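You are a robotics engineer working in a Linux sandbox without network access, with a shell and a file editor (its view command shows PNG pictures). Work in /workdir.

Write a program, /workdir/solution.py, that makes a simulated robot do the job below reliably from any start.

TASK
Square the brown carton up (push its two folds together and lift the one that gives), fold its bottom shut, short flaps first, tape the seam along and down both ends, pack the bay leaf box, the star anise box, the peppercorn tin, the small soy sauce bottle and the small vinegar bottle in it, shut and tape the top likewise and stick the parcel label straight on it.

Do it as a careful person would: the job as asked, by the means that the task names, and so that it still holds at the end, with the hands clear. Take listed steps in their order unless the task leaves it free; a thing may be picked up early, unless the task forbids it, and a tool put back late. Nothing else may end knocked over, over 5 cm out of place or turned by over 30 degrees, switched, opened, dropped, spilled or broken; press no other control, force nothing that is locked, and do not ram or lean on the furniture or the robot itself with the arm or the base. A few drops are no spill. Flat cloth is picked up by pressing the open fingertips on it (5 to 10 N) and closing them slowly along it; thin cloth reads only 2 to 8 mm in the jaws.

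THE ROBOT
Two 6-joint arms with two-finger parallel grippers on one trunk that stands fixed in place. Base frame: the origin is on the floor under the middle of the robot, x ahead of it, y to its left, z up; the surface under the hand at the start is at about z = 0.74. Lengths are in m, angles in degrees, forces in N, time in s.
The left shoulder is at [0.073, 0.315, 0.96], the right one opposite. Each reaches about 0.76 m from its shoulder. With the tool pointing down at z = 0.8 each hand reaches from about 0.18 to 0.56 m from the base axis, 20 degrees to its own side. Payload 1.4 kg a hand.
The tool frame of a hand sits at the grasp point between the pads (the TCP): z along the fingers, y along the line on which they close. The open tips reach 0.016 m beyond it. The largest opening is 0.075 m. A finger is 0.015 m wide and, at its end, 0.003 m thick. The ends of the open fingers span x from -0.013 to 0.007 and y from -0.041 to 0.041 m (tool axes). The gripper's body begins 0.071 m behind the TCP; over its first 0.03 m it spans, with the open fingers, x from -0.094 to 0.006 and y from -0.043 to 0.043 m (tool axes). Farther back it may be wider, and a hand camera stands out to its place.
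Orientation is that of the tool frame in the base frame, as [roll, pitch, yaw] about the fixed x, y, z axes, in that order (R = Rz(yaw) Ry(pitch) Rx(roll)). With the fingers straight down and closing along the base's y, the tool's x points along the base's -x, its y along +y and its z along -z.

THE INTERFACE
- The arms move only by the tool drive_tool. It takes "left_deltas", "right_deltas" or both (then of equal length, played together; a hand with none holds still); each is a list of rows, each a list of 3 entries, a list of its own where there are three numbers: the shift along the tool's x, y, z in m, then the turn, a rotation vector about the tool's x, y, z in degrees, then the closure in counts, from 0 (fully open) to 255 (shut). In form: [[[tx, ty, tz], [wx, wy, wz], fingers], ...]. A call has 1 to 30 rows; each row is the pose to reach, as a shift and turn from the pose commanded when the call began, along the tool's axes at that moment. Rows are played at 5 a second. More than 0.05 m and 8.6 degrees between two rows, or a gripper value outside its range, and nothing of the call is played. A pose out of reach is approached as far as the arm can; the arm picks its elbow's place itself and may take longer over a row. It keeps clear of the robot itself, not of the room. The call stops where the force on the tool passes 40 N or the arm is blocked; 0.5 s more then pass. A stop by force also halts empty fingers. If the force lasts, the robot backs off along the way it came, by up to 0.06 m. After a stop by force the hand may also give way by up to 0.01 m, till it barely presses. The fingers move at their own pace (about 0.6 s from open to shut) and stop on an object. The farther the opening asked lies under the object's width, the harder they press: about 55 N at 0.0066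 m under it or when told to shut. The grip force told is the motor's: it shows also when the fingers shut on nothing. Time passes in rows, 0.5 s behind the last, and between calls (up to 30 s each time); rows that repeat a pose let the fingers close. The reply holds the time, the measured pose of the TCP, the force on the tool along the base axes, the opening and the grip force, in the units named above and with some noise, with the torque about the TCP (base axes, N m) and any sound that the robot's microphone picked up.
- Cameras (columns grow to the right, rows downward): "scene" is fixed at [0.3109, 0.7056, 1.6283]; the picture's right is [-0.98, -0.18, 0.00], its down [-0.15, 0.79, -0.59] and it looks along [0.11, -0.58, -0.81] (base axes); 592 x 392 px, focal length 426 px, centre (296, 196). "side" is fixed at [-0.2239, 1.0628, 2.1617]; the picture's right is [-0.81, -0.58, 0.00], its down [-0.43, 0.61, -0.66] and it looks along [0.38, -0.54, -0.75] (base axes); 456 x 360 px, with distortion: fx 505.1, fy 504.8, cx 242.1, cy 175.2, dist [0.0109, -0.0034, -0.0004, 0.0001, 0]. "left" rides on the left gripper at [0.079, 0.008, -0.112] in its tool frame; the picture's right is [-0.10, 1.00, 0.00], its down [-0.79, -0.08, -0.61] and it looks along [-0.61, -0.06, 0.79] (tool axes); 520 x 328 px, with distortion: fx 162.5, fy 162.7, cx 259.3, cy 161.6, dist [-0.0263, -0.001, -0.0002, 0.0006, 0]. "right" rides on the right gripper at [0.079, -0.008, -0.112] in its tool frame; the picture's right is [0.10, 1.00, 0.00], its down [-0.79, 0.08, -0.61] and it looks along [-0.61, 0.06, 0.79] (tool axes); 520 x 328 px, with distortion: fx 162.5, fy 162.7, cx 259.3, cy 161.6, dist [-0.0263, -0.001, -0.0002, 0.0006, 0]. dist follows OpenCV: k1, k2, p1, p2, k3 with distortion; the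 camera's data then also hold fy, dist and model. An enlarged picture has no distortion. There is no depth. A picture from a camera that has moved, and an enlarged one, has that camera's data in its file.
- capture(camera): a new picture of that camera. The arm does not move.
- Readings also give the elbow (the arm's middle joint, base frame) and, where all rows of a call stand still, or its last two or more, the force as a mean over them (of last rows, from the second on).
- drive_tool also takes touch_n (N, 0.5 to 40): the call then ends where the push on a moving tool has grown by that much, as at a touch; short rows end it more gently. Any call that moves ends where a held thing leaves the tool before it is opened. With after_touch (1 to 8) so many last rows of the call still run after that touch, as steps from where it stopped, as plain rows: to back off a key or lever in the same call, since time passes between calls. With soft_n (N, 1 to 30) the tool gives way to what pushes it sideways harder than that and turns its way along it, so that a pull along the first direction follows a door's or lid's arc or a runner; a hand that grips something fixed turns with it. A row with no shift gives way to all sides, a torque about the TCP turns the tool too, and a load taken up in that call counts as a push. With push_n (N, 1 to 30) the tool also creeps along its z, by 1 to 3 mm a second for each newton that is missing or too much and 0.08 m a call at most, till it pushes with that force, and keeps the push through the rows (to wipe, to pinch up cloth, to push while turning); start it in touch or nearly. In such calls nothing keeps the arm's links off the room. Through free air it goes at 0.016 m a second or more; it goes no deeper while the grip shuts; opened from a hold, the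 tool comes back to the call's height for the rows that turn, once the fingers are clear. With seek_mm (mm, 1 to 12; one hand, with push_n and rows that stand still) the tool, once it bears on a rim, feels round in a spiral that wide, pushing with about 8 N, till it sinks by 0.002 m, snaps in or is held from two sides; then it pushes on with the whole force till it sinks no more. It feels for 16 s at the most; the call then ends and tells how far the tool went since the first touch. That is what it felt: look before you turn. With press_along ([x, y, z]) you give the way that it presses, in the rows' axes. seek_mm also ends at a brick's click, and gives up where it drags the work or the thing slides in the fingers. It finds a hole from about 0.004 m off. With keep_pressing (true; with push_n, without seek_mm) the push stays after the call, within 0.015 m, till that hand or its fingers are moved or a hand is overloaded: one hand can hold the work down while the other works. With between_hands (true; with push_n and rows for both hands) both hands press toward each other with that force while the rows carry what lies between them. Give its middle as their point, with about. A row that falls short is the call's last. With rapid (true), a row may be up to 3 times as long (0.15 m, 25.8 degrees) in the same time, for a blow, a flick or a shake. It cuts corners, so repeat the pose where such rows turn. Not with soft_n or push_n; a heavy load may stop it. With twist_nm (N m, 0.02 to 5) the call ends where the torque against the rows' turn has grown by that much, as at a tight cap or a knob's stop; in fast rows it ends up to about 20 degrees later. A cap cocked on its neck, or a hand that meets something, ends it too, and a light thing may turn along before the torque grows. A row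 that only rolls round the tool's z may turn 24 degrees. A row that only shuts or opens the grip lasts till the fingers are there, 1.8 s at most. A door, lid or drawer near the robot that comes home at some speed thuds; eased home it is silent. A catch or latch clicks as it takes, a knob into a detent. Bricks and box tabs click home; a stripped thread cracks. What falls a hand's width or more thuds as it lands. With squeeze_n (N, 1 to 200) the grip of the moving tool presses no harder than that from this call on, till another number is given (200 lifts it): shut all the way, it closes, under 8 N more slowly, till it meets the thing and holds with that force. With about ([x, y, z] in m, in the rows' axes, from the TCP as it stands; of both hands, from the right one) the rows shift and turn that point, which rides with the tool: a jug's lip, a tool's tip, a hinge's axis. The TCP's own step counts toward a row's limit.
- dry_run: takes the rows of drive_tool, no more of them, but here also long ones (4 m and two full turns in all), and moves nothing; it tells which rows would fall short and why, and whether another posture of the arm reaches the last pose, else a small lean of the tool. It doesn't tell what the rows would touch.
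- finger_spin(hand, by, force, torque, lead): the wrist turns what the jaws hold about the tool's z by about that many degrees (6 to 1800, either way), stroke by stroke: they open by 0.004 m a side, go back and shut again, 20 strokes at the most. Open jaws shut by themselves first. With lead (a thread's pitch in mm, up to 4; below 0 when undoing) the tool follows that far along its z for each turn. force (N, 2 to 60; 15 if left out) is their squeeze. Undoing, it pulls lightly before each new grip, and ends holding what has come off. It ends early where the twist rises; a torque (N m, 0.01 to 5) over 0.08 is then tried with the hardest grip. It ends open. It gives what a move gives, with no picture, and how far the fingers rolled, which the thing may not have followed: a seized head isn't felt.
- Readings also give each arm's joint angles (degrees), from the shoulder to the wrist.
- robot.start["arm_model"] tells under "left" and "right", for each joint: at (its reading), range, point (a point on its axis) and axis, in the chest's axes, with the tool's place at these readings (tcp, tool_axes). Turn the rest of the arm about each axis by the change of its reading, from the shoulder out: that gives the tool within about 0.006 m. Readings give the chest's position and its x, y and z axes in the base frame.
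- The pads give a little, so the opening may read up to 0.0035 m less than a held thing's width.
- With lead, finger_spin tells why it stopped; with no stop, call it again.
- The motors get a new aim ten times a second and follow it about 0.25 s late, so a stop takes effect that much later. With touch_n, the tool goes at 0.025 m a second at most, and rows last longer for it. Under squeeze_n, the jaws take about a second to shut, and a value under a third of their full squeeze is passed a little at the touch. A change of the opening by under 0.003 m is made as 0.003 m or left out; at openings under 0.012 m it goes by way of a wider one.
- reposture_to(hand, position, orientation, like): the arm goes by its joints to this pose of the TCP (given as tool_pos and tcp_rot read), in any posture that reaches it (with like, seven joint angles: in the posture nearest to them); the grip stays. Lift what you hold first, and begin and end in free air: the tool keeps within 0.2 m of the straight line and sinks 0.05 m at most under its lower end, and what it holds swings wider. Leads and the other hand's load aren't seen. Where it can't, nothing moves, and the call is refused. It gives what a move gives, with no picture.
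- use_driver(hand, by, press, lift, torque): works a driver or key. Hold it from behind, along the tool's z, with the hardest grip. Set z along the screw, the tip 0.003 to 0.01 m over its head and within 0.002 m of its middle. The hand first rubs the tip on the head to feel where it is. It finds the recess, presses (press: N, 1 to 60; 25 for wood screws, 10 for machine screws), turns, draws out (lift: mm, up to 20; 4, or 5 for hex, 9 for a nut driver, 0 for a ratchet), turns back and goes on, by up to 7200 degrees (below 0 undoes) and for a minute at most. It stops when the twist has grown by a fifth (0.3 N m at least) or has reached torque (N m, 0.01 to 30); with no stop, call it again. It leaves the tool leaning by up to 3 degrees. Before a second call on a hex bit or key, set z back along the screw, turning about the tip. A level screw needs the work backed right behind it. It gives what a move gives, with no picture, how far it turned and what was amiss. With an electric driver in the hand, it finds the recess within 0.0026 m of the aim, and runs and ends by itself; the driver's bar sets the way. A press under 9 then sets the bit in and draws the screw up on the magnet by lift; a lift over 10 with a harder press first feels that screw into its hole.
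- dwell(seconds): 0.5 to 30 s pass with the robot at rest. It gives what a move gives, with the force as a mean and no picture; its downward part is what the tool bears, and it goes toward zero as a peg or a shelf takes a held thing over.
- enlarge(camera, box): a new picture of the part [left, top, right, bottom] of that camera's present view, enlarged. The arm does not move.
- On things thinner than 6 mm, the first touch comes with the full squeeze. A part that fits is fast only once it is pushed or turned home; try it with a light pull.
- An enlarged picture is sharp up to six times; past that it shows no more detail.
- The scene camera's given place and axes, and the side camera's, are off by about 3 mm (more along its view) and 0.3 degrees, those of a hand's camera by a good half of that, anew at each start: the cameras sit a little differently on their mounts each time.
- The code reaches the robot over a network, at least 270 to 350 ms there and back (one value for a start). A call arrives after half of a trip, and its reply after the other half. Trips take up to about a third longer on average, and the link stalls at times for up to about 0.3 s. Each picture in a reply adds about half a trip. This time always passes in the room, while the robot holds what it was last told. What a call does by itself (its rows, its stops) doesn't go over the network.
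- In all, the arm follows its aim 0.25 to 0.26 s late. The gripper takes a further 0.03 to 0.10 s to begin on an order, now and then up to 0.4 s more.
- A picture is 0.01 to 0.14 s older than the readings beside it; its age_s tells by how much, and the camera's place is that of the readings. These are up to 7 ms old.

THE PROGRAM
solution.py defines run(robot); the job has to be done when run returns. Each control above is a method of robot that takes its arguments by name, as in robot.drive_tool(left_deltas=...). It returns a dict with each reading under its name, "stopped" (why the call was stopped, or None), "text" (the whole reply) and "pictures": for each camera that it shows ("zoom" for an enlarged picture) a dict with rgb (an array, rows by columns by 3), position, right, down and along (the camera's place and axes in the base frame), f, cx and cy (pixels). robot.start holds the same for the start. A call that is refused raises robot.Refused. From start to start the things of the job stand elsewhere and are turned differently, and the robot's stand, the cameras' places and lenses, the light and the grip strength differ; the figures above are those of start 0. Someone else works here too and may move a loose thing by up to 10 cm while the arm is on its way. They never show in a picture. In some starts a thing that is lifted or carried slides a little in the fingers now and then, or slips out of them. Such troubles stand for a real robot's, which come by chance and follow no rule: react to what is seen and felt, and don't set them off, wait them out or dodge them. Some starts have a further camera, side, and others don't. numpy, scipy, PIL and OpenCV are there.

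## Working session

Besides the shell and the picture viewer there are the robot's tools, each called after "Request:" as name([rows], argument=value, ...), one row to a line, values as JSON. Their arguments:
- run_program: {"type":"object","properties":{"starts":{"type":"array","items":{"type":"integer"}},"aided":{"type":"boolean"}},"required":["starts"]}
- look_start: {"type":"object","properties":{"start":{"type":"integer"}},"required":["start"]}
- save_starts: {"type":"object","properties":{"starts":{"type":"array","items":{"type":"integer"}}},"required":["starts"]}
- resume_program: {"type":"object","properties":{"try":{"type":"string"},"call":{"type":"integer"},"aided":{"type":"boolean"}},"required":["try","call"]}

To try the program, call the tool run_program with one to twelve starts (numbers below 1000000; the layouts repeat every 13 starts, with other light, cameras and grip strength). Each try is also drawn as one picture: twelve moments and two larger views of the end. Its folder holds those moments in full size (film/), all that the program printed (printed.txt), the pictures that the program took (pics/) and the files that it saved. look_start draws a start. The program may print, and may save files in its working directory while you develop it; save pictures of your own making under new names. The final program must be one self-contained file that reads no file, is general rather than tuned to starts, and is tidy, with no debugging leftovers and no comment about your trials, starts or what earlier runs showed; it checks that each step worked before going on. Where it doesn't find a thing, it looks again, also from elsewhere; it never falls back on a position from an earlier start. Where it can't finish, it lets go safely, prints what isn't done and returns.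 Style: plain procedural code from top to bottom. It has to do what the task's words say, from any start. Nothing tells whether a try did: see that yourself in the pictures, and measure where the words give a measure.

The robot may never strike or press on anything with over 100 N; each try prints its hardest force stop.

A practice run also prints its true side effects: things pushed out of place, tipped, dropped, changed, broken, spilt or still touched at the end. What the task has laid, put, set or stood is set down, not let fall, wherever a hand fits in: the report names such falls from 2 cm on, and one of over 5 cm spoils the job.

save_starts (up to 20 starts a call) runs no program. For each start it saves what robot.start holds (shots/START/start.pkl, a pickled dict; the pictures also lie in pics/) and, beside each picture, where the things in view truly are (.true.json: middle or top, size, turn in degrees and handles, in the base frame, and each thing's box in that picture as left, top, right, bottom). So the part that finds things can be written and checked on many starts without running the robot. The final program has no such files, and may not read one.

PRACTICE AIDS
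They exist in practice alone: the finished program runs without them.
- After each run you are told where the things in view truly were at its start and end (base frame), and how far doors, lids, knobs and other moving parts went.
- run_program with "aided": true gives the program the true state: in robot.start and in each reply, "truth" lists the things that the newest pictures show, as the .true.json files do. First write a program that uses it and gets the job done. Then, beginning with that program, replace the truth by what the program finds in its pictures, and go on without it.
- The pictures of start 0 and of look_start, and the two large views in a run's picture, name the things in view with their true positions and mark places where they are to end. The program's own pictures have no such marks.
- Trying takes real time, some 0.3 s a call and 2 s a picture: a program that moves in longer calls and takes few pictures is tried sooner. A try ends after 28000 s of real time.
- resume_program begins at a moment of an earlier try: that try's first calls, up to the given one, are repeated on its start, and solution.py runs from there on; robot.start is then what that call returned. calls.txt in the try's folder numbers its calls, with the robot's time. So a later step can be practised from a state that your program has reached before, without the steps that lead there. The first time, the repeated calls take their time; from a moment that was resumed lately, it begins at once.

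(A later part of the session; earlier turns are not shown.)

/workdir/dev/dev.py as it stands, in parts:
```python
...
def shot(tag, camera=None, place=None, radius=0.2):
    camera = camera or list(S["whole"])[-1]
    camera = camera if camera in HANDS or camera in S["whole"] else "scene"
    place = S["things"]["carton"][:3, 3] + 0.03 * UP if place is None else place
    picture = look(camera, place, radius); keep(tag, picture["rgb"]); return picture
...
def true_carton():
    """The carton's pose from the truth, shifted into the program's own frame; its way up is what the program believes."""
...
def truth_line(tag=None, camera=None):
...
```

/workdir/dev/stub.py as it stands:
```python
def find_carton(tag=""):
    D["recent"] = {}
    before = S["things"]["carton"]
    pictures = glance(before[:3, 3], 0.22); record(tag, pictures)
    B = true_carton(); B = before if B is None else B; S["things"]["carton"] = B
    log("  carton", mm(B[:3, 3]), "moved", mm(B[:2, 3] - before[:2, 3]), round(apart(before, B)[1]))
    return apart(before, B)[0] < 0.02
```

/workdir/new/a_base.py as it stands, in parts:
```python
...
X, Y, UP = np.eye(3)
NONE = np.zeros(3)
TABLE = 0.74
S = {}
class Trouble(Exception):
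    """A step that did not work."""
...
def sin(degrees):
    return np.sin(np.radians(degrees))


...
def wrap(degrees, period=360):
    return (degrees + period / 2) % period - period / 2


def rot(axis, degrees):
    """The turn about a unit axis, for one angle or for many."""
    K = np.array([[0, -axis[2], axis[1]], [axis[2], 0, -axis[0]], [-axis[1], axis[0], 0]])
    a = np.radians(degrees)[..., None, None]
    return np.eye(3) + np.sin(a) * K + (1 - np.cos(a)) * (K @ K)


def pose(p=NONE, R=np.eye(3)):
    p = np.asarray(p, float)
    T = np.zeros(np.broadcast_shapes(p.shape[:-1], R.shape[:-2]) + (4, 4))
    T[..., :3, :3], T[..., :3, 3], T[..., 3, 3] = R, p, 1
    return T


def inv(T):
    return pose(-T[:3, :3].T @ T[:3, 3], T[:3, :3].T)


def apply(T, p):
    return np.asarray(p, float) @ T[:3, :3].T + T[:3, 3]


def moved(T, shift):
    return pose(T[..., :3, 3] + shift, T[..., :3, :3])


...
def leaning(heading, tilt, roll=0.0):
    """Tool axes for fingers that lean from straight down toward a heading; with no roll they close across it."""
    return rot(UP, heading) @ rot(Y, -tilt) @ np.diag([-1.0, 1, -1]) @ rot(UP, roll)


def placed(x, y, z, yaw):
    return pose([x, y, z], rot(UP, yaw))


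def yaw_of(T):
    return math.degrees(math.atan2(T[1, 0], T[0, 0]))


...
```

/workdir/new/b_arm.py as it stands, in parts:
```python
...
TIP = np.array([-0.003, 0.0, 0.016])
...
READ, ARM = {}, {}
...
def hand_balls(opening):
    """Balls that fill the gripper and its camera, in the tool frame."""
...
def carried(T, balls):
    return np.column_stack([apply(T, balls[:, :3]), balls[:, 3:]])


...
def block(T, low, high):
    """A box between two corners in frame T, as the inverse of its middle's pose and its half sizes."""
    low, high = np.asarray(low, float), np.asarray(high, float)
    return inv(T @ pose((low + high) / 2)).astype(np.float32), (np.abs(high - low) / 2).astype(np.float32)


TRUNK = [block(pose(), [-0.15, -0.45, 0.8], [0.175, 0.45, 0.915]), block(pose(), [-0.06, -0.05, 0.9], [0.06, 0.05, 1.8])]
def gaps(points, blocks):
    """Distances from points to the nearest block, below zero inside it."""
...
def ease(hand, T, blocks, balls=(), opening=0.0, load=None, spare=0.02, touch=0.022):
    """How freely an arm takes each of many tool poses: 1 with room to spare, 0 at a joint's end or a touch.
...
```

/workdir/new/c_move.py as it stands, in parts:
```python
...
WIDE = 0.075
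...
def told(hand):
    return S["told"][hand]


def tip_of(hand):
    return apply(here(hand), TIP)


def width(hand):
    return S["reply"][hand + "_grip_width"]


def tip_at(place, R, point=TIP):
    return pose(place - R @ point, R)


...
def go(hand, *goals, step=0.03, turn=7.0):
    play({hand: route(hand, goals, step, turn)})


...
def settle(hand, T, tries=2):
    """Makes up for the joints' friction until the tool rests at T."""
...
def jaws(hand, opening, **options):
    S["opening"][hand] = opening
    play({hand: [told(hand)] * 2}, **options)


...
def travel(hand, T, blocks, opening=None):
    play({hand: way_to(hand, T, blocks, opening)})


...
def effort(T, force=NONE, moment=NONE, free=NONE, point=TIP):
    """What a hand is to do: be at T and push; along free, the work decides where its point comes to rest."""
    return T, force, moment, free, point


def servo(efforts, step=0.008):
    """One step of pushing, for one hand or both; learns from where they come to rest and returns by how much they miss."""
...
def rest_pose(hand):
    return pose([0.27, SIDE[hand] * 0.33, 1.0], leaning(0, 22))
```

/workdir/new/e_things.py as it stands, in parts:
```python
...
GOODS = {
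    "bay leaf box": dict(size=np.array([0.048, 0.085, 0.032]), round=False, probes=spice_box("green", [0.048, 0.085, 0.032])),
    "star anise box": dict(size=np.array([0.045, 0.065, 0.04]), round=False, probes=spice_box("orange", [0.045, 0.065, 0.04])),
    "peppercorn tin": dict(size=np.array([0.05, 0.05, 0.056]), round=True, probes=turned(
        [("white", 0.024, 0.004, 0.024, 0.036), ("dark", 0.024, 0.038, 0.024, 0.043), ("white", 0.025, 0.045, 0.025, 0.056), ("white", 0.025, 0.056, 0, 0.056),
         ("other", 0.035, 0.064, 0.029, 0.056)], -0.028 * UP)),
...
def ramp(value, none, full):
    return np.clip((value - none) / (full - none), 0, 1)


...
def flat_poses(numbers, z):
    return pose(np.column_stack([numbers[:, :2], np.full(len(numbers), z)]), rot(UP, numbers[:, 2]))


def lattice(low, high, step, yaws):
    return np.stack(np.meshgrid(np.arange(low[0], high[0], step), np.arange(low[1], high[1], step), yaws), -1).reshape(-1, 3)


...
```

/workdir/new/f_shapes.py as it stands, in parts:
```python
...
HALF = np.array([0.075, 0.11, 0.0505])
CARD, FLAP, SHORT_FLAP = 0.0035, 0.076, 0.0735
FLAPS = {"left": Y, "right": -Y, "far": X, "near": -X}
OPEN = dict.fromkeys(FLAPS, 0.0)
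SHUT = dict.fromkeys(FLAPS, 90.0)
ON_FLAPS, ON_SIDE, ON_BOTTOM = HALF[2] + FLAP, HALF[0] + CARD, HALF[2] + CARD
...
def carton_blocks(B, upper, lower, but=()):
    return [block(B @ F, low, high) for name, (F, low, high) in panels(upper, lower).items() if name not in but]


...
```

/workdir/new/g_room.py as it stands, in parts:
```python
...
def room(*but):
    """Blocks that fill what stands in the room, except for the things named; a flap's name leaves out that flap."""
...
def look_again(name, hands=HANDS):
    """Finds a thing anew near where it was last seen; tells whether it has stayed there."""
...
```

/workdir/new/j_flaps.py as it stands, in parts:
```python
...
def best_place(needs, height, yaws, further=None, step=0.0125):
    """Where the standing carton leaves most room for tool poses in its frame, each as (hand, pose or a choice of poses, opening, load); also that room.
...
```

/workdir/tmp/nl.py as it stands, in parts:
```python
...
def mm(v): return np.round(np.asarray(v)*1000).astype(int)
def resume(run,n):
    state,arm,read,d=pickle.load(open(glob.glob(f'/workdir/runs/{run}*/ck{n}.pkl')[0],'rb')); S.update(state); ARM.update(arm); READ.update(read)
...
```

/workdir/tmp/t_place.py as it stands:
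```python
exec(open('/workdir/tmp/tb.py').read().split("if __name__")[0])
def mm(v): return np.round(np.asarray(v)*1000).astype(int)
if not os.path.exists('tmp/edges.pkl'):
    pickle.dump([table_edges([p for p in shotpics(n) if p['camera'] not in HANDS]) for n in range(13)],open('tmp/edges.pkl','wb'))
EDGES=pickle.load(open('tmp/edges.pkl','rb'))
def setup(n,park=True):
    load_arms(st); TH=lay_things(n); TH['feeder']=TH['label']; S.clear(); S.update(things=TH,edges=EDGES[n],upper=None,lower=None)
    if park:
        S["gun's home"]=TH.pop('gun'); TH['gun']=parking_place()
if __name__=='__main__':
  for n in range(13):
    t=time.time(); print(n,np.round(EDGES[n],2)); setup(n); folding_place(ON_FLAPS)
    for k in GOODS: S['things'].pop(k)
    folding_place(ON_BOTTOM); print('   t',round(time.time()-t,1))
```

```bash
cd /workdir; cat > tmp/t_goods2.py <<'EOF'
exec(open('/workdir/tmp/t_place.py').read().split("if __name__=='__main__':\n  for")[0])
log=lambda *a:None
k='bay leaf box'; g=GOODS[k]
for n in range(13):
    setup(n,False); T=S['things'][k]; p=T[:3,3]+UP*0.007; out=[]
    for but in ([k],list(GOODS)):
        res=[]
        for tilt in range(0,71,10):
            G=np.array([pose(p+off*T[:3,1],T[:3,:3]@leaning(h,tilt,roll)) for h in (90,270) for roll in (0,180) for off in (-0.015,0,0.015)])
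            sc=ease('left',G,room(*but,'carton'),(),0.07); res.append(f'{sc.max():4.1f}')
            if n in (0,10) and tilt in (10,40) and len(but)>1: print('   ',tilt,why('left',G[sc.argmax()],room(*but,'carton'),opening=0.07))
        out.append(' '.join(res))
    print(n,' | '.join(out))
EOF
python tmp/t_goods2.py
```

```text
    10 q=[-14.  87.  14.  88.  84.  34.] room=-16 block0:10@[ -9 -37  14] block9:116@link5 block3:120@link2
    40 q=[ -4.  71.  46.  32. 117.  38.] room=16 block0:12@[  3 -37  14] block9:147@link5 block1:161@[  85    0 -119]
0 -1.2 -1.2 -1.2 -1.2 -0.1 -1.1 -1.1 -1.7 | -1.2 -1.2 -1.2 -1.2  0.7  0.9 -0.4 -1.7
1  0.1  0.3  0.4  0.5 -0.1 -1.0 -1.2 -0.6 |  0.5  0.8  1.0  1.0  1.0  0.9 -0.4 -0.6
2 -1.2 -1.2 -1.2  0.2 -0.1 -1.2 -1.2 -1.7 | -1.2 -1.2 -1.2  0.7  0.9  0.9 -0.4 -1.7
3 -1.2 -1.2 -1.2  0.5 -0.1 -1.1 -1.1 -1.7 | -1.2 -1.2 -1.2  0.8  1.0  0.9 -0.4 -1.7
4 -1.2 -1.2  0.5  0.6 -0.1 -1.1 -1.2 -1.7 | -1.2 -1.2  0.8  1.0  1.0  0.9 -0.4 -1.7
5  0.2  0.2  0.5  0.6 -0.1 -1.0 -1.2 -1.7 |  0.4  0.6  0.8  0.9  1.0  0.9 -0.4 -1.7
6 -1.2 -1.2  0.5  0.6 -0.1 -1.1 -1.2 -1.7 | -1.2 -1.2  0.8  1.0  1.0  0.9 -0.4 -1.7
7  0.2  0.3  0.5  0.6  0.3  0.3 -0.4 -0.9 |  1.0  1.0  1.0  1.0  0.8  0.7 -0.4 -0.9
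8  0.2  0.3  0.5  0.5  0.2  0.2 -0.4 -0.6 |  1.0  1.0  1.0  1.0  0.8  0.7 -0.4 -0.6
9 -1.2 -1.2  0.4  0.6 -0.1 -1.1 -1.2 -1.7 | -1.2 -1.2  0.8  1.0  1.0  0.9 -0.4 -1.7
    10 q=[-24.  48.  90.  47.  81.  63.] room=41 block0:10@[ -9 -37  14] block1:169@[  3 -37  14] block9:182@link5
    40 q=[ -6.  38. 108.  26. 129.  78.] room=40 block0:12@[  3 -37  14] block1:133@[  85    0 -119] block9:203@[ -5  48 -62]
10  0.2  0.3  0.5  0.6  0.2 -0.2 -0.6 -1.7 |  1.0  1.0  1.0  1.0  1.0  0.9 -0.4 -1.7
11  0.1  0.3  0.5  0.3  0.2  0.2  0.2 -0.2 |  1.0  1.0  1.0  1.0  1.0  1.0  0.2 -0.2
12  0.1  0.3  0.4  0.5 -0.1 -0.7 -1.1 -1.7 |  0.9  1.0  1.0  1.0  1.0  0.9 -0.4 -1.7
```

```bash
cd /workdir; ls runs/082_start0/pics | tail -5; python - <<'EOF'
import cv2,numpy as np
a=cv2.imread('/workdir/start0/pics/000_left.png'); cv2.imwrite('/workdir/tmp/v.jpg',cv2.resize(a,None,fx=2,fy=2,interpolation=cv2.INTER_CUBIC))
EOF
```

```text
493_scene.png
495_zoom.json
495_zoom.png
499_zoom.json
499_zoom.png
```

View /workdir/tmp/v.jpg

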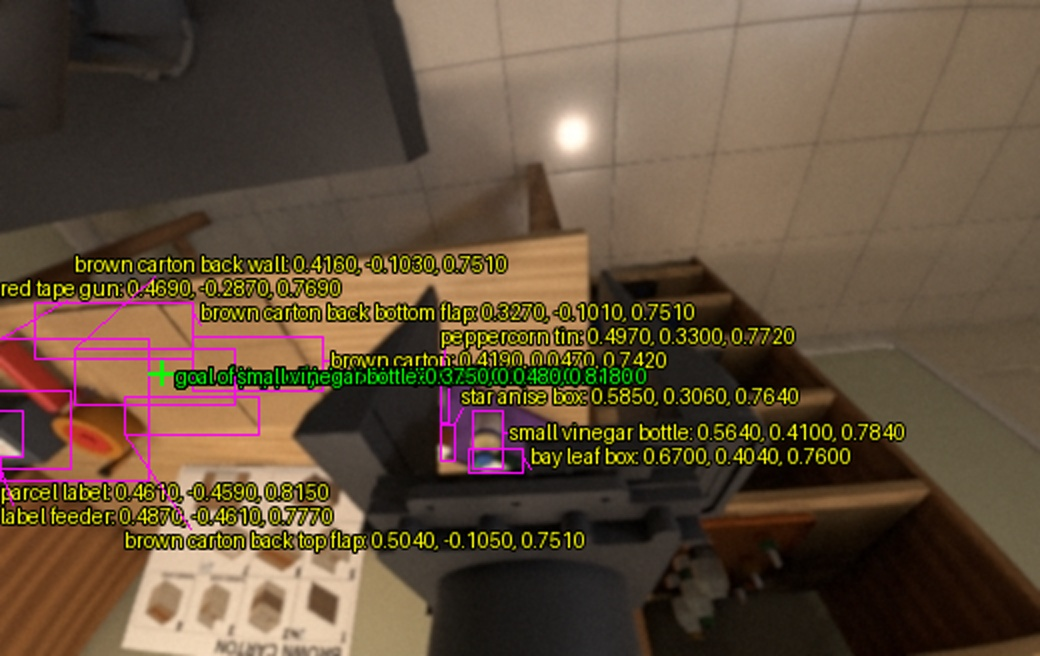

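```bash
cd /workdir
cat > tmp/t_slots.py <<'EOF'
exec(open('/workdir/tmp/nl.py').read())
FLOOR=CARD-HALF[2]
own=carton_blocks(pose(),OPEN,SHUT,[n+' below' for n in FLAPS])
bay,an,tin,soy,vin=GOODS
items={'low':(an,-0.02,-0.062,0),'up':(bay,-0.02,-0.06,0.04),'far':(soy,0.042,-0.078,0),'near':(vin,0.042,-0.022,0),'tin':(tin,-0.012,0.012,0),'low2':(bay,-0.02,-0.06,0),'up2':(an,-0.02,-0.062,0.032)}
for key,(name,x,y,z) in items.items():
    size=GOODS[name]['size']; w=0.025 if 'bottle' in name else size[0]; balls=hand_balls(w+0.009); out=[]
    for lean in range(-20,50,5):
        best=(-1,)
        for tilt in (0,5,10):
          for off in ([0] if GOODS[name]['round'] else (-0.012,0,0.012)):
            T=pose([x,y,FLOOR+z],rot(Y,-np.sign(x)*tilt))@pose([0,off,size[2]-(0.004 if 'bottle' in name else 0.008)],leaning(-90,lean))
            c=min((gaps(apply(moved(T,h*UP),balls[:,:3]),own)-balls[:,3]).min() for h in np.arange(0,0.17,0.02))
            best=max(best,(round(c*1000)-tilt*0.01,tilt,round(off*1000)))
        if best[0]>2: out.append(f'{lean}:{best[0]:.0f}/t{best[1]}/o{best[2]}')
    print(key,*out)
EOF
python tmp/t_slots.py; cat > tmp/t2.py <<'EOF'
exec(open('/workdir/tmp/nl.py').read()); resume('077',5)
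for k in GOODS: print(k,mm(apply(inv(S['things']['tray']),S['things'][k][:3,3])),round(wrap(yaw_of(S['things'][k])-yaw_of(S['things']['tray']))))
EOF
python tmp/t2.py
```

```text
low 25:5/t5/o12 30:6/t5/o12 35:9/t5/o0 40:9/t5/o0 45:14/t10/o-12
up 25:7/t5/o12 30:4/t5/o12 35:11/t10/o0 40:8/t5/o-12 45:15/t10/o-12
far 45:10/t10/o0
near 10:8/t10/o0
tin -15:6/t0/o0 -10:12/t5/o0 -5:4/t0/o0
low2 25:7/t5/o12 30:4/t5/o12 35:11/t10/o0 40:8/t5/o-12 45:15/t10/o-12
up2 25:5/t5/o12 30:6/t5/o12 35:9/t5/o0 40:9/t5/o0 45:14/t10/o-12
bay leaf box [-43 -66   8] 0
star anise box [-41  63  12] 0
peppercorn tin [ 41 102  20] -139
small soy sauce bottle [  45 -108   32] -139
small vinegar bottle [41 -2 32] -139
```

```bash
cd /workdir; cat > tmp/t_slots.py <<'EOF'
exec(open('/workdir/tmp/nl.py').read())
FLOOR=CARD-HALF[2]
own=carton_blocks(pose(),OPEN,SHUT,[n+' below' for n in FLAPS])
bay,an,tin,soy,vin=GOODS
items={'low':(an,-0.018,0,5),'up':(bay,-0.018,0.04,5),'bottle':(soy,0.04,0,10),'bottle5':(soy,0.036,0,6),'tin':(tin,-0.012,0,3)}
for key,(name,x,z,tilt) in items.items():
    size=GOODS[name]['size']; w=0.025 if 'bottle' in name else size[0]; balls=hand_balls(w+0.009); out=[]
    for lean in range(-25,55,5):
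        res=[]
        for y in np.arange(-0.1,0.05,0.002):
            T=pose([x,y,FLOOR+z],rot(Y,-np.sign(x)*tilt))@pose([0,0,size[2]-(0.004 if 'bottle' in name else 0.008)],leaning(-90,lean))
            P=np.array([apply(moved(T,h*UP),balls[:,:3]) for h in np.arange(0,0.17,0.01)])
            res.append((round((gaps(P,own)-balls[:,3]).min()*1000),round(y*1000)))
        c=max(res)[0]; ys=[y for k,y in res if k>=c-1]
        out.append(f'{lean}:{c}@{min(ys)}..{max(ys)}')
    print(key,*out)
EOF
python tmp/t_slots.py
```

```text
low -25:10@44..50 -20:11@32..40 -15:11@16..28 -10:12@12..14 -5:11@4..4 0:8@-6..-4 5:8@-14..-14 10:7@-24..-22 15:7@-32..-30 20:8@-40..-40 25:8@-48..-46 30:9@-54..-52 35:11@-60..-60 40:12@-68..-64 45:12@-76..-66 50:12@-80..-68
up -25:8@30..50 -20:9@20..50 -15:9@14..50 -10:10@10..36 -5:11@4..14 0:10@-4..-2 5:8@-14..-12 10:7@-24..-22 15:7@-32..-30 20:8@-40..-40 25:8@-48..-46 30:9@-54..-52 35:10@-62..-58 40:10@-70..-62 45:10@-78..-64 50:10@-82..-66
bottle -25:10@28..50 -20:11@22..50 -15:13@18..50 -10:14@14..50 -5:16@8..20 0:14@0..2 5:14@48..50 10:10@42..50 15:9@-32..50 20:8@-40..-40 25:8@-48..-46 30:9@-54..-52 35:11@-60..-60 40:13@-68..-66 45:13@-76..-68 50:13@-78..-70
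bottle5 -25:5@22..50 -20:6@16..50 -15:7@12..50 -10:8@8..50 -5:8@0..50 0:9@-6..50 5:9@-14..50 10:9@-22..50 15:9@-32..50 20:8@-40..50 25:8@-48..50 30:8@-56..-52 35:8@-64..-56 40:8@-72..-60 45:7@-82..-62 50:7@-84..-64
tin -25:12@44..50 -20:13@28..46 -15:13@18..30 -10:14@14..14 -5:11@4..4 0:8@-6..-4 5:8@-14..-14 10:7@-24..-22 15:7@-32..-30 20:8@-40..-40 25:8@-48..-46 30:9@-54..-52 35:11@-60..-60 40:13@-68..-66 45:14@-74..-68 50:13@-78..-70
```

```bash
cd /workdir; cat > new/m_pack.py <<'EOF'


# ---------------------------------------------------------------- packing

PAD, FLOOR = np.array([-0.004, 0.0, 0.006]), CARD - HALF[2]
HOLDS = {"bay leaf box": (0.022, 0.048, 14), "star anise box": (0.029, 0.045, 14), "peppercorn tin": (0.044, 0.05, 20),
         "small soy sauce bottle": (0.078, 0.025, 25), "small vinegar bottle": (0.078, 0.025, 25)}


def good_grip(name, lean, along=0.0, tilt=0.0):
    """The tool's pose in the frame of one of the goods, closing across it and leaning toward its -y."""
    return tip_at([0, along, HOLDS[name][0] - GOODS[name]["size"][2] / 2], rot(Y, tilt) @ leaning(-90, lean), PAD)


def slots():
    """For each of the goods its pose in the carton, the grip that gets it there, how far it is slid in, and what has to be packed before it.

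    The tall ones keep out of the left end, which the short flap there swings through."""
    def by_reach(*names):
        return sorted(names, key=lambda name: np.linalg.norm((S["things"][name][:3, 3] - ARM["left"]["point"][0])[:2]) if name in S["things"] else 0)

    (lower, upper), (near, far), tin = by_reach(*list(GOODS)[:2]), by_reach(*list(GOODS)[3:]), list(GOODS)[2]
    places = {}
    for name, x, y, z, tilt, lean, slide, after in ((tin, -0.016, 0.016, -CARD, 3, -14, 0.011, None), (near, 0.041, 0.009, -CARD, -10, -5, 0, tin), (lower, -0.019, None, 0, 5, 40, 0, None),
                                                    (far, 0.04, -0.073, 0, -10, 43, 0, lower), (upper, -0.019, None, GOODS[lower]["size"][2], 5, 40, 0, lower)):
        size = GOODS[name]["size"]
        middle = y or max(-0.067, size[1] / 2 + 0.009 - HALF[1])
        P = pose([x, middle, FLOOR + z + size[0] / 2 * sin(abs(tilt))], rot(Y, tilt)) @ pose(size[2] / 2 * UP)
        places[name] = P, good_grip(name, lean, 0 if y else -0.068 - middle), slide, after
    return places


def packing_needs():
    needs = []
    for name, (P, grip, _, _) in slots().items():
        needs += [("left", moved(P @ grip, above * UP), HOLDS[name][1] + 0.01, None) for above in (0, OVER_FLAPS - P[2, 3])]
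    return needs


OVER_FLAPS = ON_FLAPS + 0.07


def good_balls(name):
    x, y, z = GOODS[name]["size"] / 2
    return np.array([[0, b * (y - x), c * max(z - x, 0), 1.15 * x] for b in (-1, 1) for c in (-1, 1)])


def ways_to_take(name, grips):
    """The frames that one of the goods can be given where it stands, each with each of the grips, and the room that the hand has for them."""
    T = S["things"][name]
    frames = np.repeat(T @ pose(NONE, rot(UP, np.arange(0.0, 360, 10 if GOODS[name]["round"] else 180))), len(grips), 0)
    grips = np.tile(grips, (len(frames) // len(grips), 1, 1))
    blocks = room(name)
    score = np.min([ease("left", moved(frames @ grips, above * UP), blocks, (), HOLDS[name][1] + 0.02) for above in (0, 0.04, 0.09)], 0)
    return frames, grips, score


def any_grips(name):
    grips = np.array([good_grip(name, lean, along, tilt) for lean in range(-10, 56, 5) for along in ([0] if GOODS[name]["round"] else (-0.012, 0, 0.012)) for tilt in (0, -14, 14)])
    return grips, 1.2 * np.abs(grips[:, 2, 1])


def take_good(name, grips, flaws):
    """Grips one of the goods with the best of some grips and lifts it; returns that grip."""
    _, wide, squeeze = HOLDS[name]
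    for _ in range(5):
        frames, options, score = ways_to_take(name, grips)
        k = (np.minimum(score, 0.75) + 0.1 * score - np.resize(flaws, len(score))).argmax()
        log("  take", name, "score", score[k].round(2), "tool", (frames[k] @ options[k])[:3, 2])  #dbg
        travel("left", moved(frames[k] @ options[k], 0.085 * UP), room(), WIDE)
        if not look_again(name, ["left"]):
            continue
        now = S["things"][name]
        T = pose(now[:3, 3], rot(UP, 0 if GOODS[name]["round"] else wrap(yaw_of(now) - yaw_of(frames[k]), 180)) @ frames[k][:3, :3]) @ options[k]
        S["opening"]["left"] = min(wide + 0.024, WIDE)
        go("left", moved(T, 0.035 * UP), step=0.015)
        settle("left", moved(T, 0.035 * UP))
        go("left", moved(told("left"), -0.035 * UP), step=0.01)
        settle("left", T, 3)
        jaws("left", 0.0, squeeze_n=squeeze)
        log("  took", width("left"), mm(tip_of("left") - apply(T, TIP)))  #dbg
        if -0.006 < width("left") - wide < 0.009:
            S["things"].pop(name)
            S["load"]["left"] = carried(inv(options[k]), good_balls(name))
            go("left", moved(T, 0.01 * UP), moved(T, 0.1 * UP), step=0.02)
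            return options[k]
        jaws("left", min(wide + 0.024, WIDE))
        go("left", moved(T, 0.09 * UP), step=0.02)
    raise Trouble(f"the {name} could not be gripped")


def put_good(name, P, grip, above, slide=NONE):
    """Lowers what the left hand holds from a height to the pose P, the last of it with a slide, and lets it go."""
    T = moved(P @ grip, slide)
    for height in (above, above, 0.6 * above, 0.3 * above, 0.012, 0.004):
        miss = servo({"left": effort(moved(T, height * UP))}, 0.015)["left"]
        log("  down", mm(height), mm(miss), width("left"))  #dbg
    servo({"left": effort(P @ grip, -1.5 * UP, free=UP)})
    log("  put", mm(tip_of("left") - apply(P @ grip, TIP)), width("left"))  #dbg
    jaws("left", width("left") + 0.011)
    S["load"]["left"], S["things"][name] = None, pose(P[:3, 3], rot(UP, yaw_of(P)))
    for height in (0.02, 0.5 * above, above):
        servo({"left": effort(moved(T if height > 0.02 else P @ grip, height * UP))}, 0.02)


def staging_place(name, grips):
    """A free place on the table where one of the goods can be both put down and taken with these grips."""
    size, blocks = GOODS[name]["size"], room() + [block(S["things"]["tray"], [-0.095, -0.155, -0.012], [0.095, 0.155, 0.02])]
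    P = flat_poses(lattice((S["edges"][0] + 0.06, -0.1), (0.58, 0.68), 0.025, np.arange(0, 360, 15)), TABLE + size[2] / 2)
    score = (gaps(P[:, :3, 3], blocks[1:]) - size[1] / 2) / 0.04
    for grip, above in itertools.product(grips, (0, 0.1)):
        P, score = P[score > 0.3], score[score > 0.3]
        score = np.minimum(score, ease("left", moved(P @ grip, above * UP), blocks[:-1], (), WIDE))
    return P[score.argmax()]


def pack_good(name, P, grip, slide):
    if ways_to_take(name, grip[None])[2].max() < 0.45:
        first = take_good(name, *any_grips(name))
        aside = staging_place(name, [first, grip])
        log("  staging", mm(aside[:2, 3]))  #dbg
        travel("left", moved(aside @ first, 0.09 * UP), room())
        put_good(name, aside, first, 0.09)
    take_good(name, grip[None], [0])
    for _ in range(4):
        travel("left", S["things"]["carton"] @ moved(P @ grip, (OVER_FLAPS - P[2, 3]) * UP), room())
        if find_carton("pack"):
            break
    B = S["things"]["carton"]
    put_good(name, B @ P, grip, OVER_FLAPS - P[2, 3], slide * B[:3, 1])
    shot(name, "left"); log("  in", name, mm(apply(inv(true_carton()), D["recent"][name]["centre"] + D["shift"]) - P[:3, 3]) if name in D["recent"] else "", truth_line())  #dbg


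def pack():
    places, packed = slots(), []
    while len(packed) < len(GOODS):
        ready = [name for name, (_, _, _, after) in places.items() if name not in packed and after in packed + [None]]
        scores = [max(min(ways_to_take(name, places[name][1][None])[2].max(), 0.7), min(ways_to_take(name, any_grips(name)[0])[2].max(), 0.7) - 0.25) for name in ready]
        name = ready[np.argmax(scores)]
        pack_good(name, *places[name][:3])
        packed.append(name)
    for name in GOODS:
        S["things"].pop(name)
    travel("left", rest_pose("left"), room())


def packing_place(further=None):
    return best_place(packing_needs(), ON_BOTTOM, np.arange(-30, 61, 10), further)[0]
EOF
cat > tmp/t_pack.py <<'EOF'
exec(open('/workdir/tmp/t_place.py').read().split("if __name__=='__main__':\n  for")[0])
for n in range(13):
    log=lambda *a:None
    setup(n); S['upper']=dict(OPEN); S['lower']=dict(SHUT)
    B,sc=best_place(packing_needs(),ON_BOTTOM,np.arange(-30,61,10)); S['things']['carton']=B
    places,packed,out=slots(),[],[]
    while len(packed)<5:
        ready=[name for name,(_,_,_,after) in places.items() if name not in packed and after in packed+[None]]
        d=[ways_to_take(name,places[name][1][None])[2].max() for name in ready]; a=[ways_to_take(name,any_grips(name)[0])[2].max() for name in ready]
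        k=np.argmax(np.maximum(np.minimum(d,0.7),np.minimum(a,0.7)-0.25)); name=ready[k]; P,g=places[name][:2]
        S['things'].pop(name); e=ease('left',(B@P@g)[None],room(),(),HOLDS[name][1]+0.009)[0]
        out.append(f"{name.split()[-2][:4]} {d[k]:.1f}/{a[k]:.1f}/{e:.1f}"); packed.append(name); S['things'][name]=B@P
    print(n,mm(B[:2,3]),round(yaw_of(B)),round(sc,2),' | '.join(out))
EOF
time python tmp/t_pack.py
```

```text
0 [415 190] -30 -0.9 pepp 0.2/0.7/-0.4 | vine 0.0/1.0/0.8 | anis -1.1/-0.2/-0.9 | sauc 0.9/1.0/0.5 | leaf -1.2/1.0/-0.1
1 [403 178] -30 -0.69 anis 0.8/1.0/-1.0 | sauc 0.9/1.0/0.6 | pepp 0.7/1.0/-0.7 | vine -1.2/1.0/0.8 | leaf 1.0/1.0/-0.0
2 [453 203] -30 -1.48 pepp 0.1/0.8/-0.4 | vine 0.4/1.0/0.8 | anis -1.5/-0.2/-0.8 | sauc 0.9/1.0/0.2 | leaf 0.7/0.9/-0.1
3 [353 203] -20 0.1 pepp 0.8/1.0/-0.5 | anis 1.0/1.0/-1.1 | sauc 0.7/1.0/0.6 | vine -0.3/1.0/0.8 | leaf 0.9/1.0/0.2
4 [353 203] -20 0.1 pepp 0.8/1.0/-0.5 | vine -1.2/1.0/0.8 | anis 0.1/1.0/-1.1 | leaf 0.7/1.0/0.2 | sauc 0.7/1.0/0.6
5 [353 153] -30 -0.06 anis 0.1/0.8/-1.1 | sauc 1.0/1.0/0.6 | leaf 0.4/1.0/0.2 | pepp 0.0/-0.1/-0.7 | vine 0.8/1.0/0.8
6 [365 165] -30 -0.26 pepp 0.1/0.9/-0.5 | vine 0.7/1.0/0.8 | anis -1.7/-0.1/-1.1 | sauc 1.0/1.0/0.6 | leaf 0.4/1.0/0.1
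7 [365 165] -30 -0.26 pepp 0.8/1.0/-0.5 | sauc 0.7/1.0/0.8 | leaf -0.5/0.1/-1.0 | vine 1.0/1.0/0.6 | anis 0.4/1.0/0.0
8 [340 203] -20 0.17 pepp -0.4/1.0/-0.5 | sauc -1.0/1.0/0.8 | leaf 0.8/1.0/-1.1 | vine 1.0/1.0/0.6 | anis 0.9/1.0/0.2
9 [453 115] -30 -1.27 pepp 0.8/1.0/-0.5 | vine -0.2/1.0/0.8 | anis -0.9/-0.2/-1.1 | sauc 0.8/1.0/0.6 | leaf -0.4/0.1/0.1
10 [365 165] -20 -0.19 anis -0.9/-0.1/-1.0 | sauc 1.0/1.0/0.6 | leaf -0.4/1.0/0.2 | pepp -0.4/-0.2/-0.7 | vine 0.9/1.0/0.8
11 [403 178] -30 -0.69 pepp 0.6/1.0/-0.4 | sauc 0.8/1.0/0.8 | leaf 1.0/1.0/-1.0 | vine 1.0/1.0/0.6 | anis 1.0/1.0/-0.1
12 [415 190] -30 -0.9 pepp 0.8/1.0/-0.4 | anis 1.0/1.0/-0.9 | sauc 1.0/1.0/0.5 | vine 0.5/1.0/0.8 | leaf -0.2/1.0/-0.1
real	0m7.065s
user	0m11.293s
sys	0m0.254s
```

```bash
cd /workdir; cat > tmp/t_pack2.py <<'EOF'
exec(open('/workdir/tmp/t_place.py').read().split("if __name__=='__main__':\n  for")[0])
log=lambda *a:None
setup(0); S['upper']=dict(OPEN); S['lower']=dict(SHUT); places=slots()
for x,y,yaw in((0.40,0.12,0),(0.40,0.12,-25)):
    B=placed(x,y,TABLE+ON_BOTTOM,yaw); S['things']['carton']=B; print(x,y,yaw)
    for name,(P,g,_,_) in places.items():
        for above in (0,OVER_FLAPS-P[2,3]): print('  ',name[-14:],mm(above),why('left',moved(B@P@g,above*UP),room(),opening=HOLDS[name][1]+0.009))
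EOF
python tmp/t_pack2.py
```

```text
0.4 0.12 0
   peppercorn tin 0 q=[ 36.  46.  88.  57. 100. -53.] room=31 block13:-15@link1 block16:-4@link1 block18:9@[-76 -42 -62]
   peppercorn tin 218 q=[ 36.  39.  48. 103. 100. -53.] room=-15 block19:82@[ -9 -32  14] block16:93@[-9 32 14] block10:118@[ 3 32 14]
   vinegar bottle 0 q=[ 34.  35.  95.  44. 100. -56.] room=44 block16:16@[-80  31 -86] block13:19@[-80 -31 -86] block15:22@[-38  24 -19]
   vinegar bottle 203 q=[ 34.  32.  52.  90. 100. -56.] room=-2 block16:104@[-9 19 14] block19:126@[ -9 -19  14] block10:137@[  3 -19  14]
   star anise box 0 q=[ 26.  35. 112.  17.  53. -56.] room=51 block16:4@link1 block9:8@[  85    0 -119] block18:11@[ -5 -40 -62]
   star anise box 222 q=[ 26.  19.  81.  64.  53. -56.] room=24 block19:74@[  3 -29  14] block13:81@[ 3 29 14] block16:89@[ 3 29 14]
   y sauce bottle 0 q=[ 26.  27. 114.   9.  56. -59.] room=54 block10:12@[  85    0 -119] block16:14@[ -8  31 -86] block9:16@[  85    0 -119]
   y sauce bottle 200 q=[ 26.  15.  82.  53.  56. -59.] room=35 block16:102@[ 3 19 14] block13:104@[  3 -19  14] block19:124@[  3 -19  14]
   bay leaf box 0 q=[ 27.  30. 110.  23.  53. -56.] room=51 block10:8@[  85    0 -119] block19:9@[ -5 -42 -62] block9:10@[  85    0 -119]
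   bay leaf box 185 q=[ 27.  18.  82.  63.  53. -56.] room=25 block19:71@[  3 -30  14] block13:79@[ 3 30 14] block16:87@[ 3 30 14]
0.4 0.12 -25
   peppercorn tin 0 q=[ 38.  40.  99.  48. 103. -77.] room=40 block16:-10@link1 block13:4@link1 block18:9@[-76 -42 -62]
   peppercorn tin 218 q=[ 38.  29.  64.  93. 103. -77.] room=-5 block19:82@[ -9 -32  14] block16:93@[-9 32 14] block10:118@[ 3 32 14]
   vinegar bottle 0 q=[ 35.  31. 102.  38.  97. -80.] room=38 block16:16@[-80  31 -86] block13:19@[-80  10 -86] block15:22@[-38  24 -19]
   vinegar bottle 203 q=[ 35.  25.  63.  83.  97. -80.] room=5 block16:104@[-9 19 14] block19:126@[ -9 -19  14] block10:137@[  3 -19  14]
   star anise box 0 q=[ 26.  39. 102.  42.  50. -89.] room=29 block16:-20@link1 block9:8@[  85    0 -119] block18:11@[ -5 -40 -62]
   star anise box 222 q=[ 26.  26.  70.  88.  50. -89.] room=0 block19:74@[  3 -29  14] block13:81@[ 3 29 14] block16:89@[ 3 29 14]
   y sauce bottle 0 q=[ 26.  31. 105.  33.  47. -89.] room=29 block10:12@[  85    0 -119] block16:14@[ -8  31 -86] block9:16@[  85    0 -119]
   y sauce bottle 200 q=[ 26.  23.  70.  77.  47. -89.] room=11 block16:102@[ 3 19 14] block13:104@[  3 -19  14] block19:124@[  3 -19  14]
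   bay leaf box 0 q=[ 26.  35. 101.  48.  50. -89.] room=29 block10:8@[  85    0 -119] block16:9@link1 block19:9@[ -5 -42 -62]
   bay leaf box 185 q=[ 26.  26.  71.  87.  50. -89.] room=1 block19:71@[  3 -30  14] block13:79@[ 3 30 14] block16:87@[ 3 30 14]
```

```bash
cd /workdir; python - <<'EOF'
p='/workdir/new/m_pack.py'; s=open(p).read()
a=s.index('def slots():'); b=s.index('def good_balls')
s=s[:a]+'''def slots():
    """For each of the goods its pose in the carton as it is let go, and the grip that gets it there.

    All keep out of the left end, which the short flap there swings through."""
    def by_reach(*names):
        return sorted(names, key=lambda name: np.linalg.norm((S["things"][name][:3, 3] - ARM["left"]["point"][0])[:2]) if name in S["things"] else 0)

    (lower, upper), (near, far), places = by_reach(*list(GOODS)[:2]), by_reach(*list(GOODS)[3:]), {}
    for name, x, y, z, tilt, lean in (("peppercorn tin", -0.04, -0.072, 0, 17, 43), (near, 0.025, 0.016, -CARD, -4, -7), (lower, 0.031, None, 0, -14, 40),
                                      (far, -0.03, 0.008, -CARD, 6, -4), (upper, 0.029, None, GOODS[lower]["size"][2], -12, 40)):
        size = GOODS[name]["size"]
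        middle = y or max(-0.067, size[1] / 2 + 0.009 - HALF[1])
        P = pose([x, middle, FLOOR + z + size[0] / 2 * sin(abs(tilt))], rot(Y, tilt)) @ pose(size[2] / 2 * UP)
        places[name] = P, good_grip(name, lean, 0 if y else -0.067 - middle)
    return places


def entry(P, grip):
    """Poses of the tool from over the flaps down to a slot; a steep hand leans more while it is high up, where the wrist would be at its end."""
    T, rise = P @ grip, ON_FLAPS + 0.025 - P[2, 3] + np.linalg.norm(grip[:3, 3]) / 2 + 0.02
    more = max(0, 24 + math.degrees(math.asin(grip[1, 2])))
    return [tip_at(apply(T, PAD) + height * UP, rot(X, -more * ramp(height, 0.07, rise)) @ T[:3, :3], PAD) for height in (rise, 0.75 * rise, 0.5 * rise, 0.25 * rise, 0.012, 0.003, 0)]


def packing_needs():
    return [("left", entry(P, grip)[k], HOLDS[name][1] + 0.01, None) for name, (P, grip) in slots().items() for k in (-1, 2, 0)]


'''+s[b:]
a=s.index('def put_good('); b=s.index('def staging_place')
s=s[:a]+'''def put_good(name, P, way):
    """Takes what the left hand holds along a way of tool poses to the pose P, lets it go and comes back."""
    for T in way[:1] + way[:-1]:
        miss = servo({"left": effort(T)}, 0.015)["left"]
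        if np.abs(miss).max() > 0.005: log("  down", mm(T[2, 3] - way[-1][2, 3]), mm(miss), width("left"))  #dbg
    servo({"left": effort(way[-1], -1.5 * UP, free=UP)})
    log("  put", mm(tip_of("left") - apply(way[-1], TIP)), width("left"))  #dbg
    jaws("left", width("left") + 0.01)
    S["load"]["left"], S["things"][name] = None, pose(P[:3, 3], rot(UP, yaw_of(P)))
    for T in way[-3::-1]:
        servo({"left": effort(T)}, 0.02)


'''+s[b:]
a=s.index('def pack_good('); b=s.index('def packing_place')
s=s[:a]+'''def pack_good(name, P, grip):
    if ways_to_take(name, grip[None])[2].max() < 0.45:
        first = take_good(name, *any_grips(name))
        aside = staging_place(name, [first, grip])
        log("  staging", mm(aside[:2, 3]))  #dbg
        way = [moved(aside @ first, height * UP) for height in (0.09, 0.04, 0.012, 0.003, 0)]
        travel("left", way[0], room())
        put_good(name, aside, way)
    take_good(name, grip[None], [0])
    for _ in range(4):
        travel("left", S["things"]["carton"] @ entry(P, grip)[0], room())
        if find_carton("pack"):
            break
    put_good(name, S["things"]["carton"] @ P, [S["things"]["carton"] @ T for T in entry(P, grip)])
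    shot(name, "left"); log("  in", name, mm(apply(inv(true_carton()), D["recent"][name]["centre"] + D["shift"]) - P[:3, 3]) if name in D["recent"] else "", truth_line())  #dbg


def next_good(places):
    """Of the goods still to be packed, the one that is freest to take; the upper box waits for the lower."""
    lowest_box = min(GOODS, key=lambda name: places[name][0][2, 3] if name in places and not GOODS[name]["round"] else 9)
    ready = [name for name in places if GOODS[name]["round"] or name == lowest_box]
    scores = [max(min(ways_to_take(name, places[name][1][None])[2].max(), 0.7), min(ways_to_take(name, any_grips(name)[0])[2].max(), 0.7) - 0.25) for name in ready]
    return ready[np.argmax(scores)]


def pack():
    places = slots()
    while places:
        name = next_good(places)
        pack_good(name, *places.pop(name))
    for name in GOODS:
        S["things"].pop(name)
    travel("left", rest_pose("left"), room())


'''+s[b:]
s=s.replace('np.arange(-30, 61, 10), further)','np.arange(10, 81, 10), further)')
open(p,'w').write(s)
EOF
cat > tmp/t_pack.py <<'EOF'
exec(open('/workdir/tmp/t_place.py').read().split("if __name__=='__main__':\n  for")[0])
for n in range(13):
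    log=lambda *a:None
    setup(n); S['upper']=dict(OPEN); S['lower']=dict(SHUT)
    B,sc=best_place(packing_needs(),ON_BOTTOM,np.arange(10,81,10)); S['things']['carton']=B
    places,out=slots(),[]
    while places:
        name=next_good(places); P,g=places.pop(name)
        d=ways_to_take(name,g[None])[2].max(); a=ways_to_take(name,any_grips(name)[0])[2].max()
        S['things'].pop(name); es=ease('left',B@np.array(entry(P,g)),room(),(),HOLDS[name][1]+0.009,touch=0.008); e=es.min()
        if n==0: print(name,es.round(1),why('left',B@entry(P,g)[es.argmin()],room(),opening=HOLDS[name][1]+0.009))
        out.append(f"{name.split()[-2][:4]} {d:.1f}/{a:.1f}/{e:.1f}"); S['things'][name]=pose((B@P)[:3,3],B[:3,:3])
    print(n,mm(B[:2,3]),round(yaw_of(B)),round(sc,2),' | '.join(out))
EOF
time python tmp/t_pack.py
```

```text
peppercorn tin [1.  1.  0.6 0.5 0.5 0.5 0.5] q=[ 12.  22. 121.  -5.  72.   6.] room=54 block19:10@[ -5 -42 -62] block10:11@[  85    0 -119] block18:13@[  3 -32  14]
small vinegar bottle [0.8 0.8 0.7 0.7 0.7 0.7 0.7] q=[14. 42. 81. 64. 95. -5.] room=24 block16:14@[-80  31 -86] block13:23@[-80 -31 -86] block15:29@[-38  24 -19]
small soy sauce bottle [0.8 0.8 0.8 0.8 0.4 0.1 0.1] q=[16. 41. 84. 59. 84. -4.] room=29 block24:-3@[ 2 21  1] block19:15@[-80 -31 -86] block13:20@[-80  31 -86]
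star anise box [ 1.   1.   0.4  0.4 -0.4 -0.7 -0.8] q=[ 17.  32. 123. -16.  99. -11.] room=52 block22:-16@[-16 -34 -20] block23:-2@[ -5 -40 -62] block9:7@[  85    0 -119]
bay leaf box [1.  1.  0.6 0.4 0.4 0.1 0. ] q=[ 16.  26. 122.  -8.  97. -11.] room=53 block22:-4@[  2 -32   1] block21:6@[  3 -30  14] block10:7@[  85    0 -119]
0 [428 203] 70 0.74 pepp 0.6/1.0/0.5 | vine 0.2/1.0/0.7 | sauc -1.2/1.0/0.1 | anis -1.0/-0.2/-0.8 | leaf -1.2/1.0/0.0
1 [428 203] 70 0.74 pepp 1.0/1.0/0.5 | anis 1.0/1.0/-0.8 | vine -1.2/1.0/0.7 | leaf 0.7/1.0/0.0 | sauc -1.2/1.0/0.1
2 [465 190] 80 0.66 pepp 1.0/1.0/0.5 | vine 0.5/1.0/0.6 | sauc -1.2/1.0/0.1 | anis -1.6/0.5/-0.8 | leaf 0.7/1.0/0.0
3 [390 203] 60 0.78 pepp 1.0/1.0/0.5 | anis 1.0/1.0/-0.8 | vine -0.3/1.0/0.7 | leaf 0.7/1.0/0.0 | sauc -1.2/1.0/0.1
4 [390 203] 60 0.78 pepp 1.0/1.0/0.5 | anis 1.0/1.0/-0.8 | vine -0.8/1.0/0.7 | leaf 0.7/1.0/0.0 | sauc -1.2/1.0/0.1
5 [378 115] 50 0.76 vine 0.8/1.0/0.7 | pepp 0.8/1.0/0.5 | sauc 0.7/1.0/0.1 | anis -0.7/1.0/-0.8 | leaf 0.9/1.0/0.0
6 [390 153] 50 0.76 pepp 0.7/1.0/0.5 | vine 0.7/1.0/0.7 | sauc -1.2/1.0/0.1 | anis -1.0/0.6/-0.8 | leaf 1.0/1.0/0.0
7 [378 165] 70 0.77 pepp 1.0/1.0/0.5 | sauc 0.7/1.0/0.7 | vine 0.7/1.0/0.1 | leaf -0.0/0.8/-0.8 | anis 1.0/1.0/0.0
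8 [378 203] 60 0.79 pepp 1.0/1.0/0.5 | sauc -0.4/1.0/0.7 | leaf 0.8/1.0/-0.8 | vine -1.2/1.0/0.1 | anis 0.9/1.0/0.0
9 [465 128] 70 0.38 pepp 1.0/1.0/0.5 | vine -0.0/1.0/0.2 | anis -0.1/1.0/-0.8 | sauc -1.2/1.0/0.1 | leaf -0.7/0.4/0.0
10 [378  78] 80 0.71 pepp 0.7/1.0/0.5 | vine 0.9/1.0/0.7 | anis 0.7/1.0/-0.8 | sauc 0.8/1.0/0.1 | leaf 1.0/1.0/0.0
11 [415 203] 80 0.74 pepp 0.7/1.0/0.5 | sauc 0.8/1.0/0.7 | leaf 1.0/1.0/-0.8 | vine 0.7/1.0/0.1 | anis 1.0/1.0/0.0
12 [428 203] 70 0.74 pepp 1.0/1.0/0.5 | anis 1.0/1.0/-0.8 | vine 0.6/1.0/0.7 | sauc -1.2/1.0/0.1 | leaf 0.2/1.0/0.0
real	0m13.593s
user	0m22.006s
sys	0m0.281s
```

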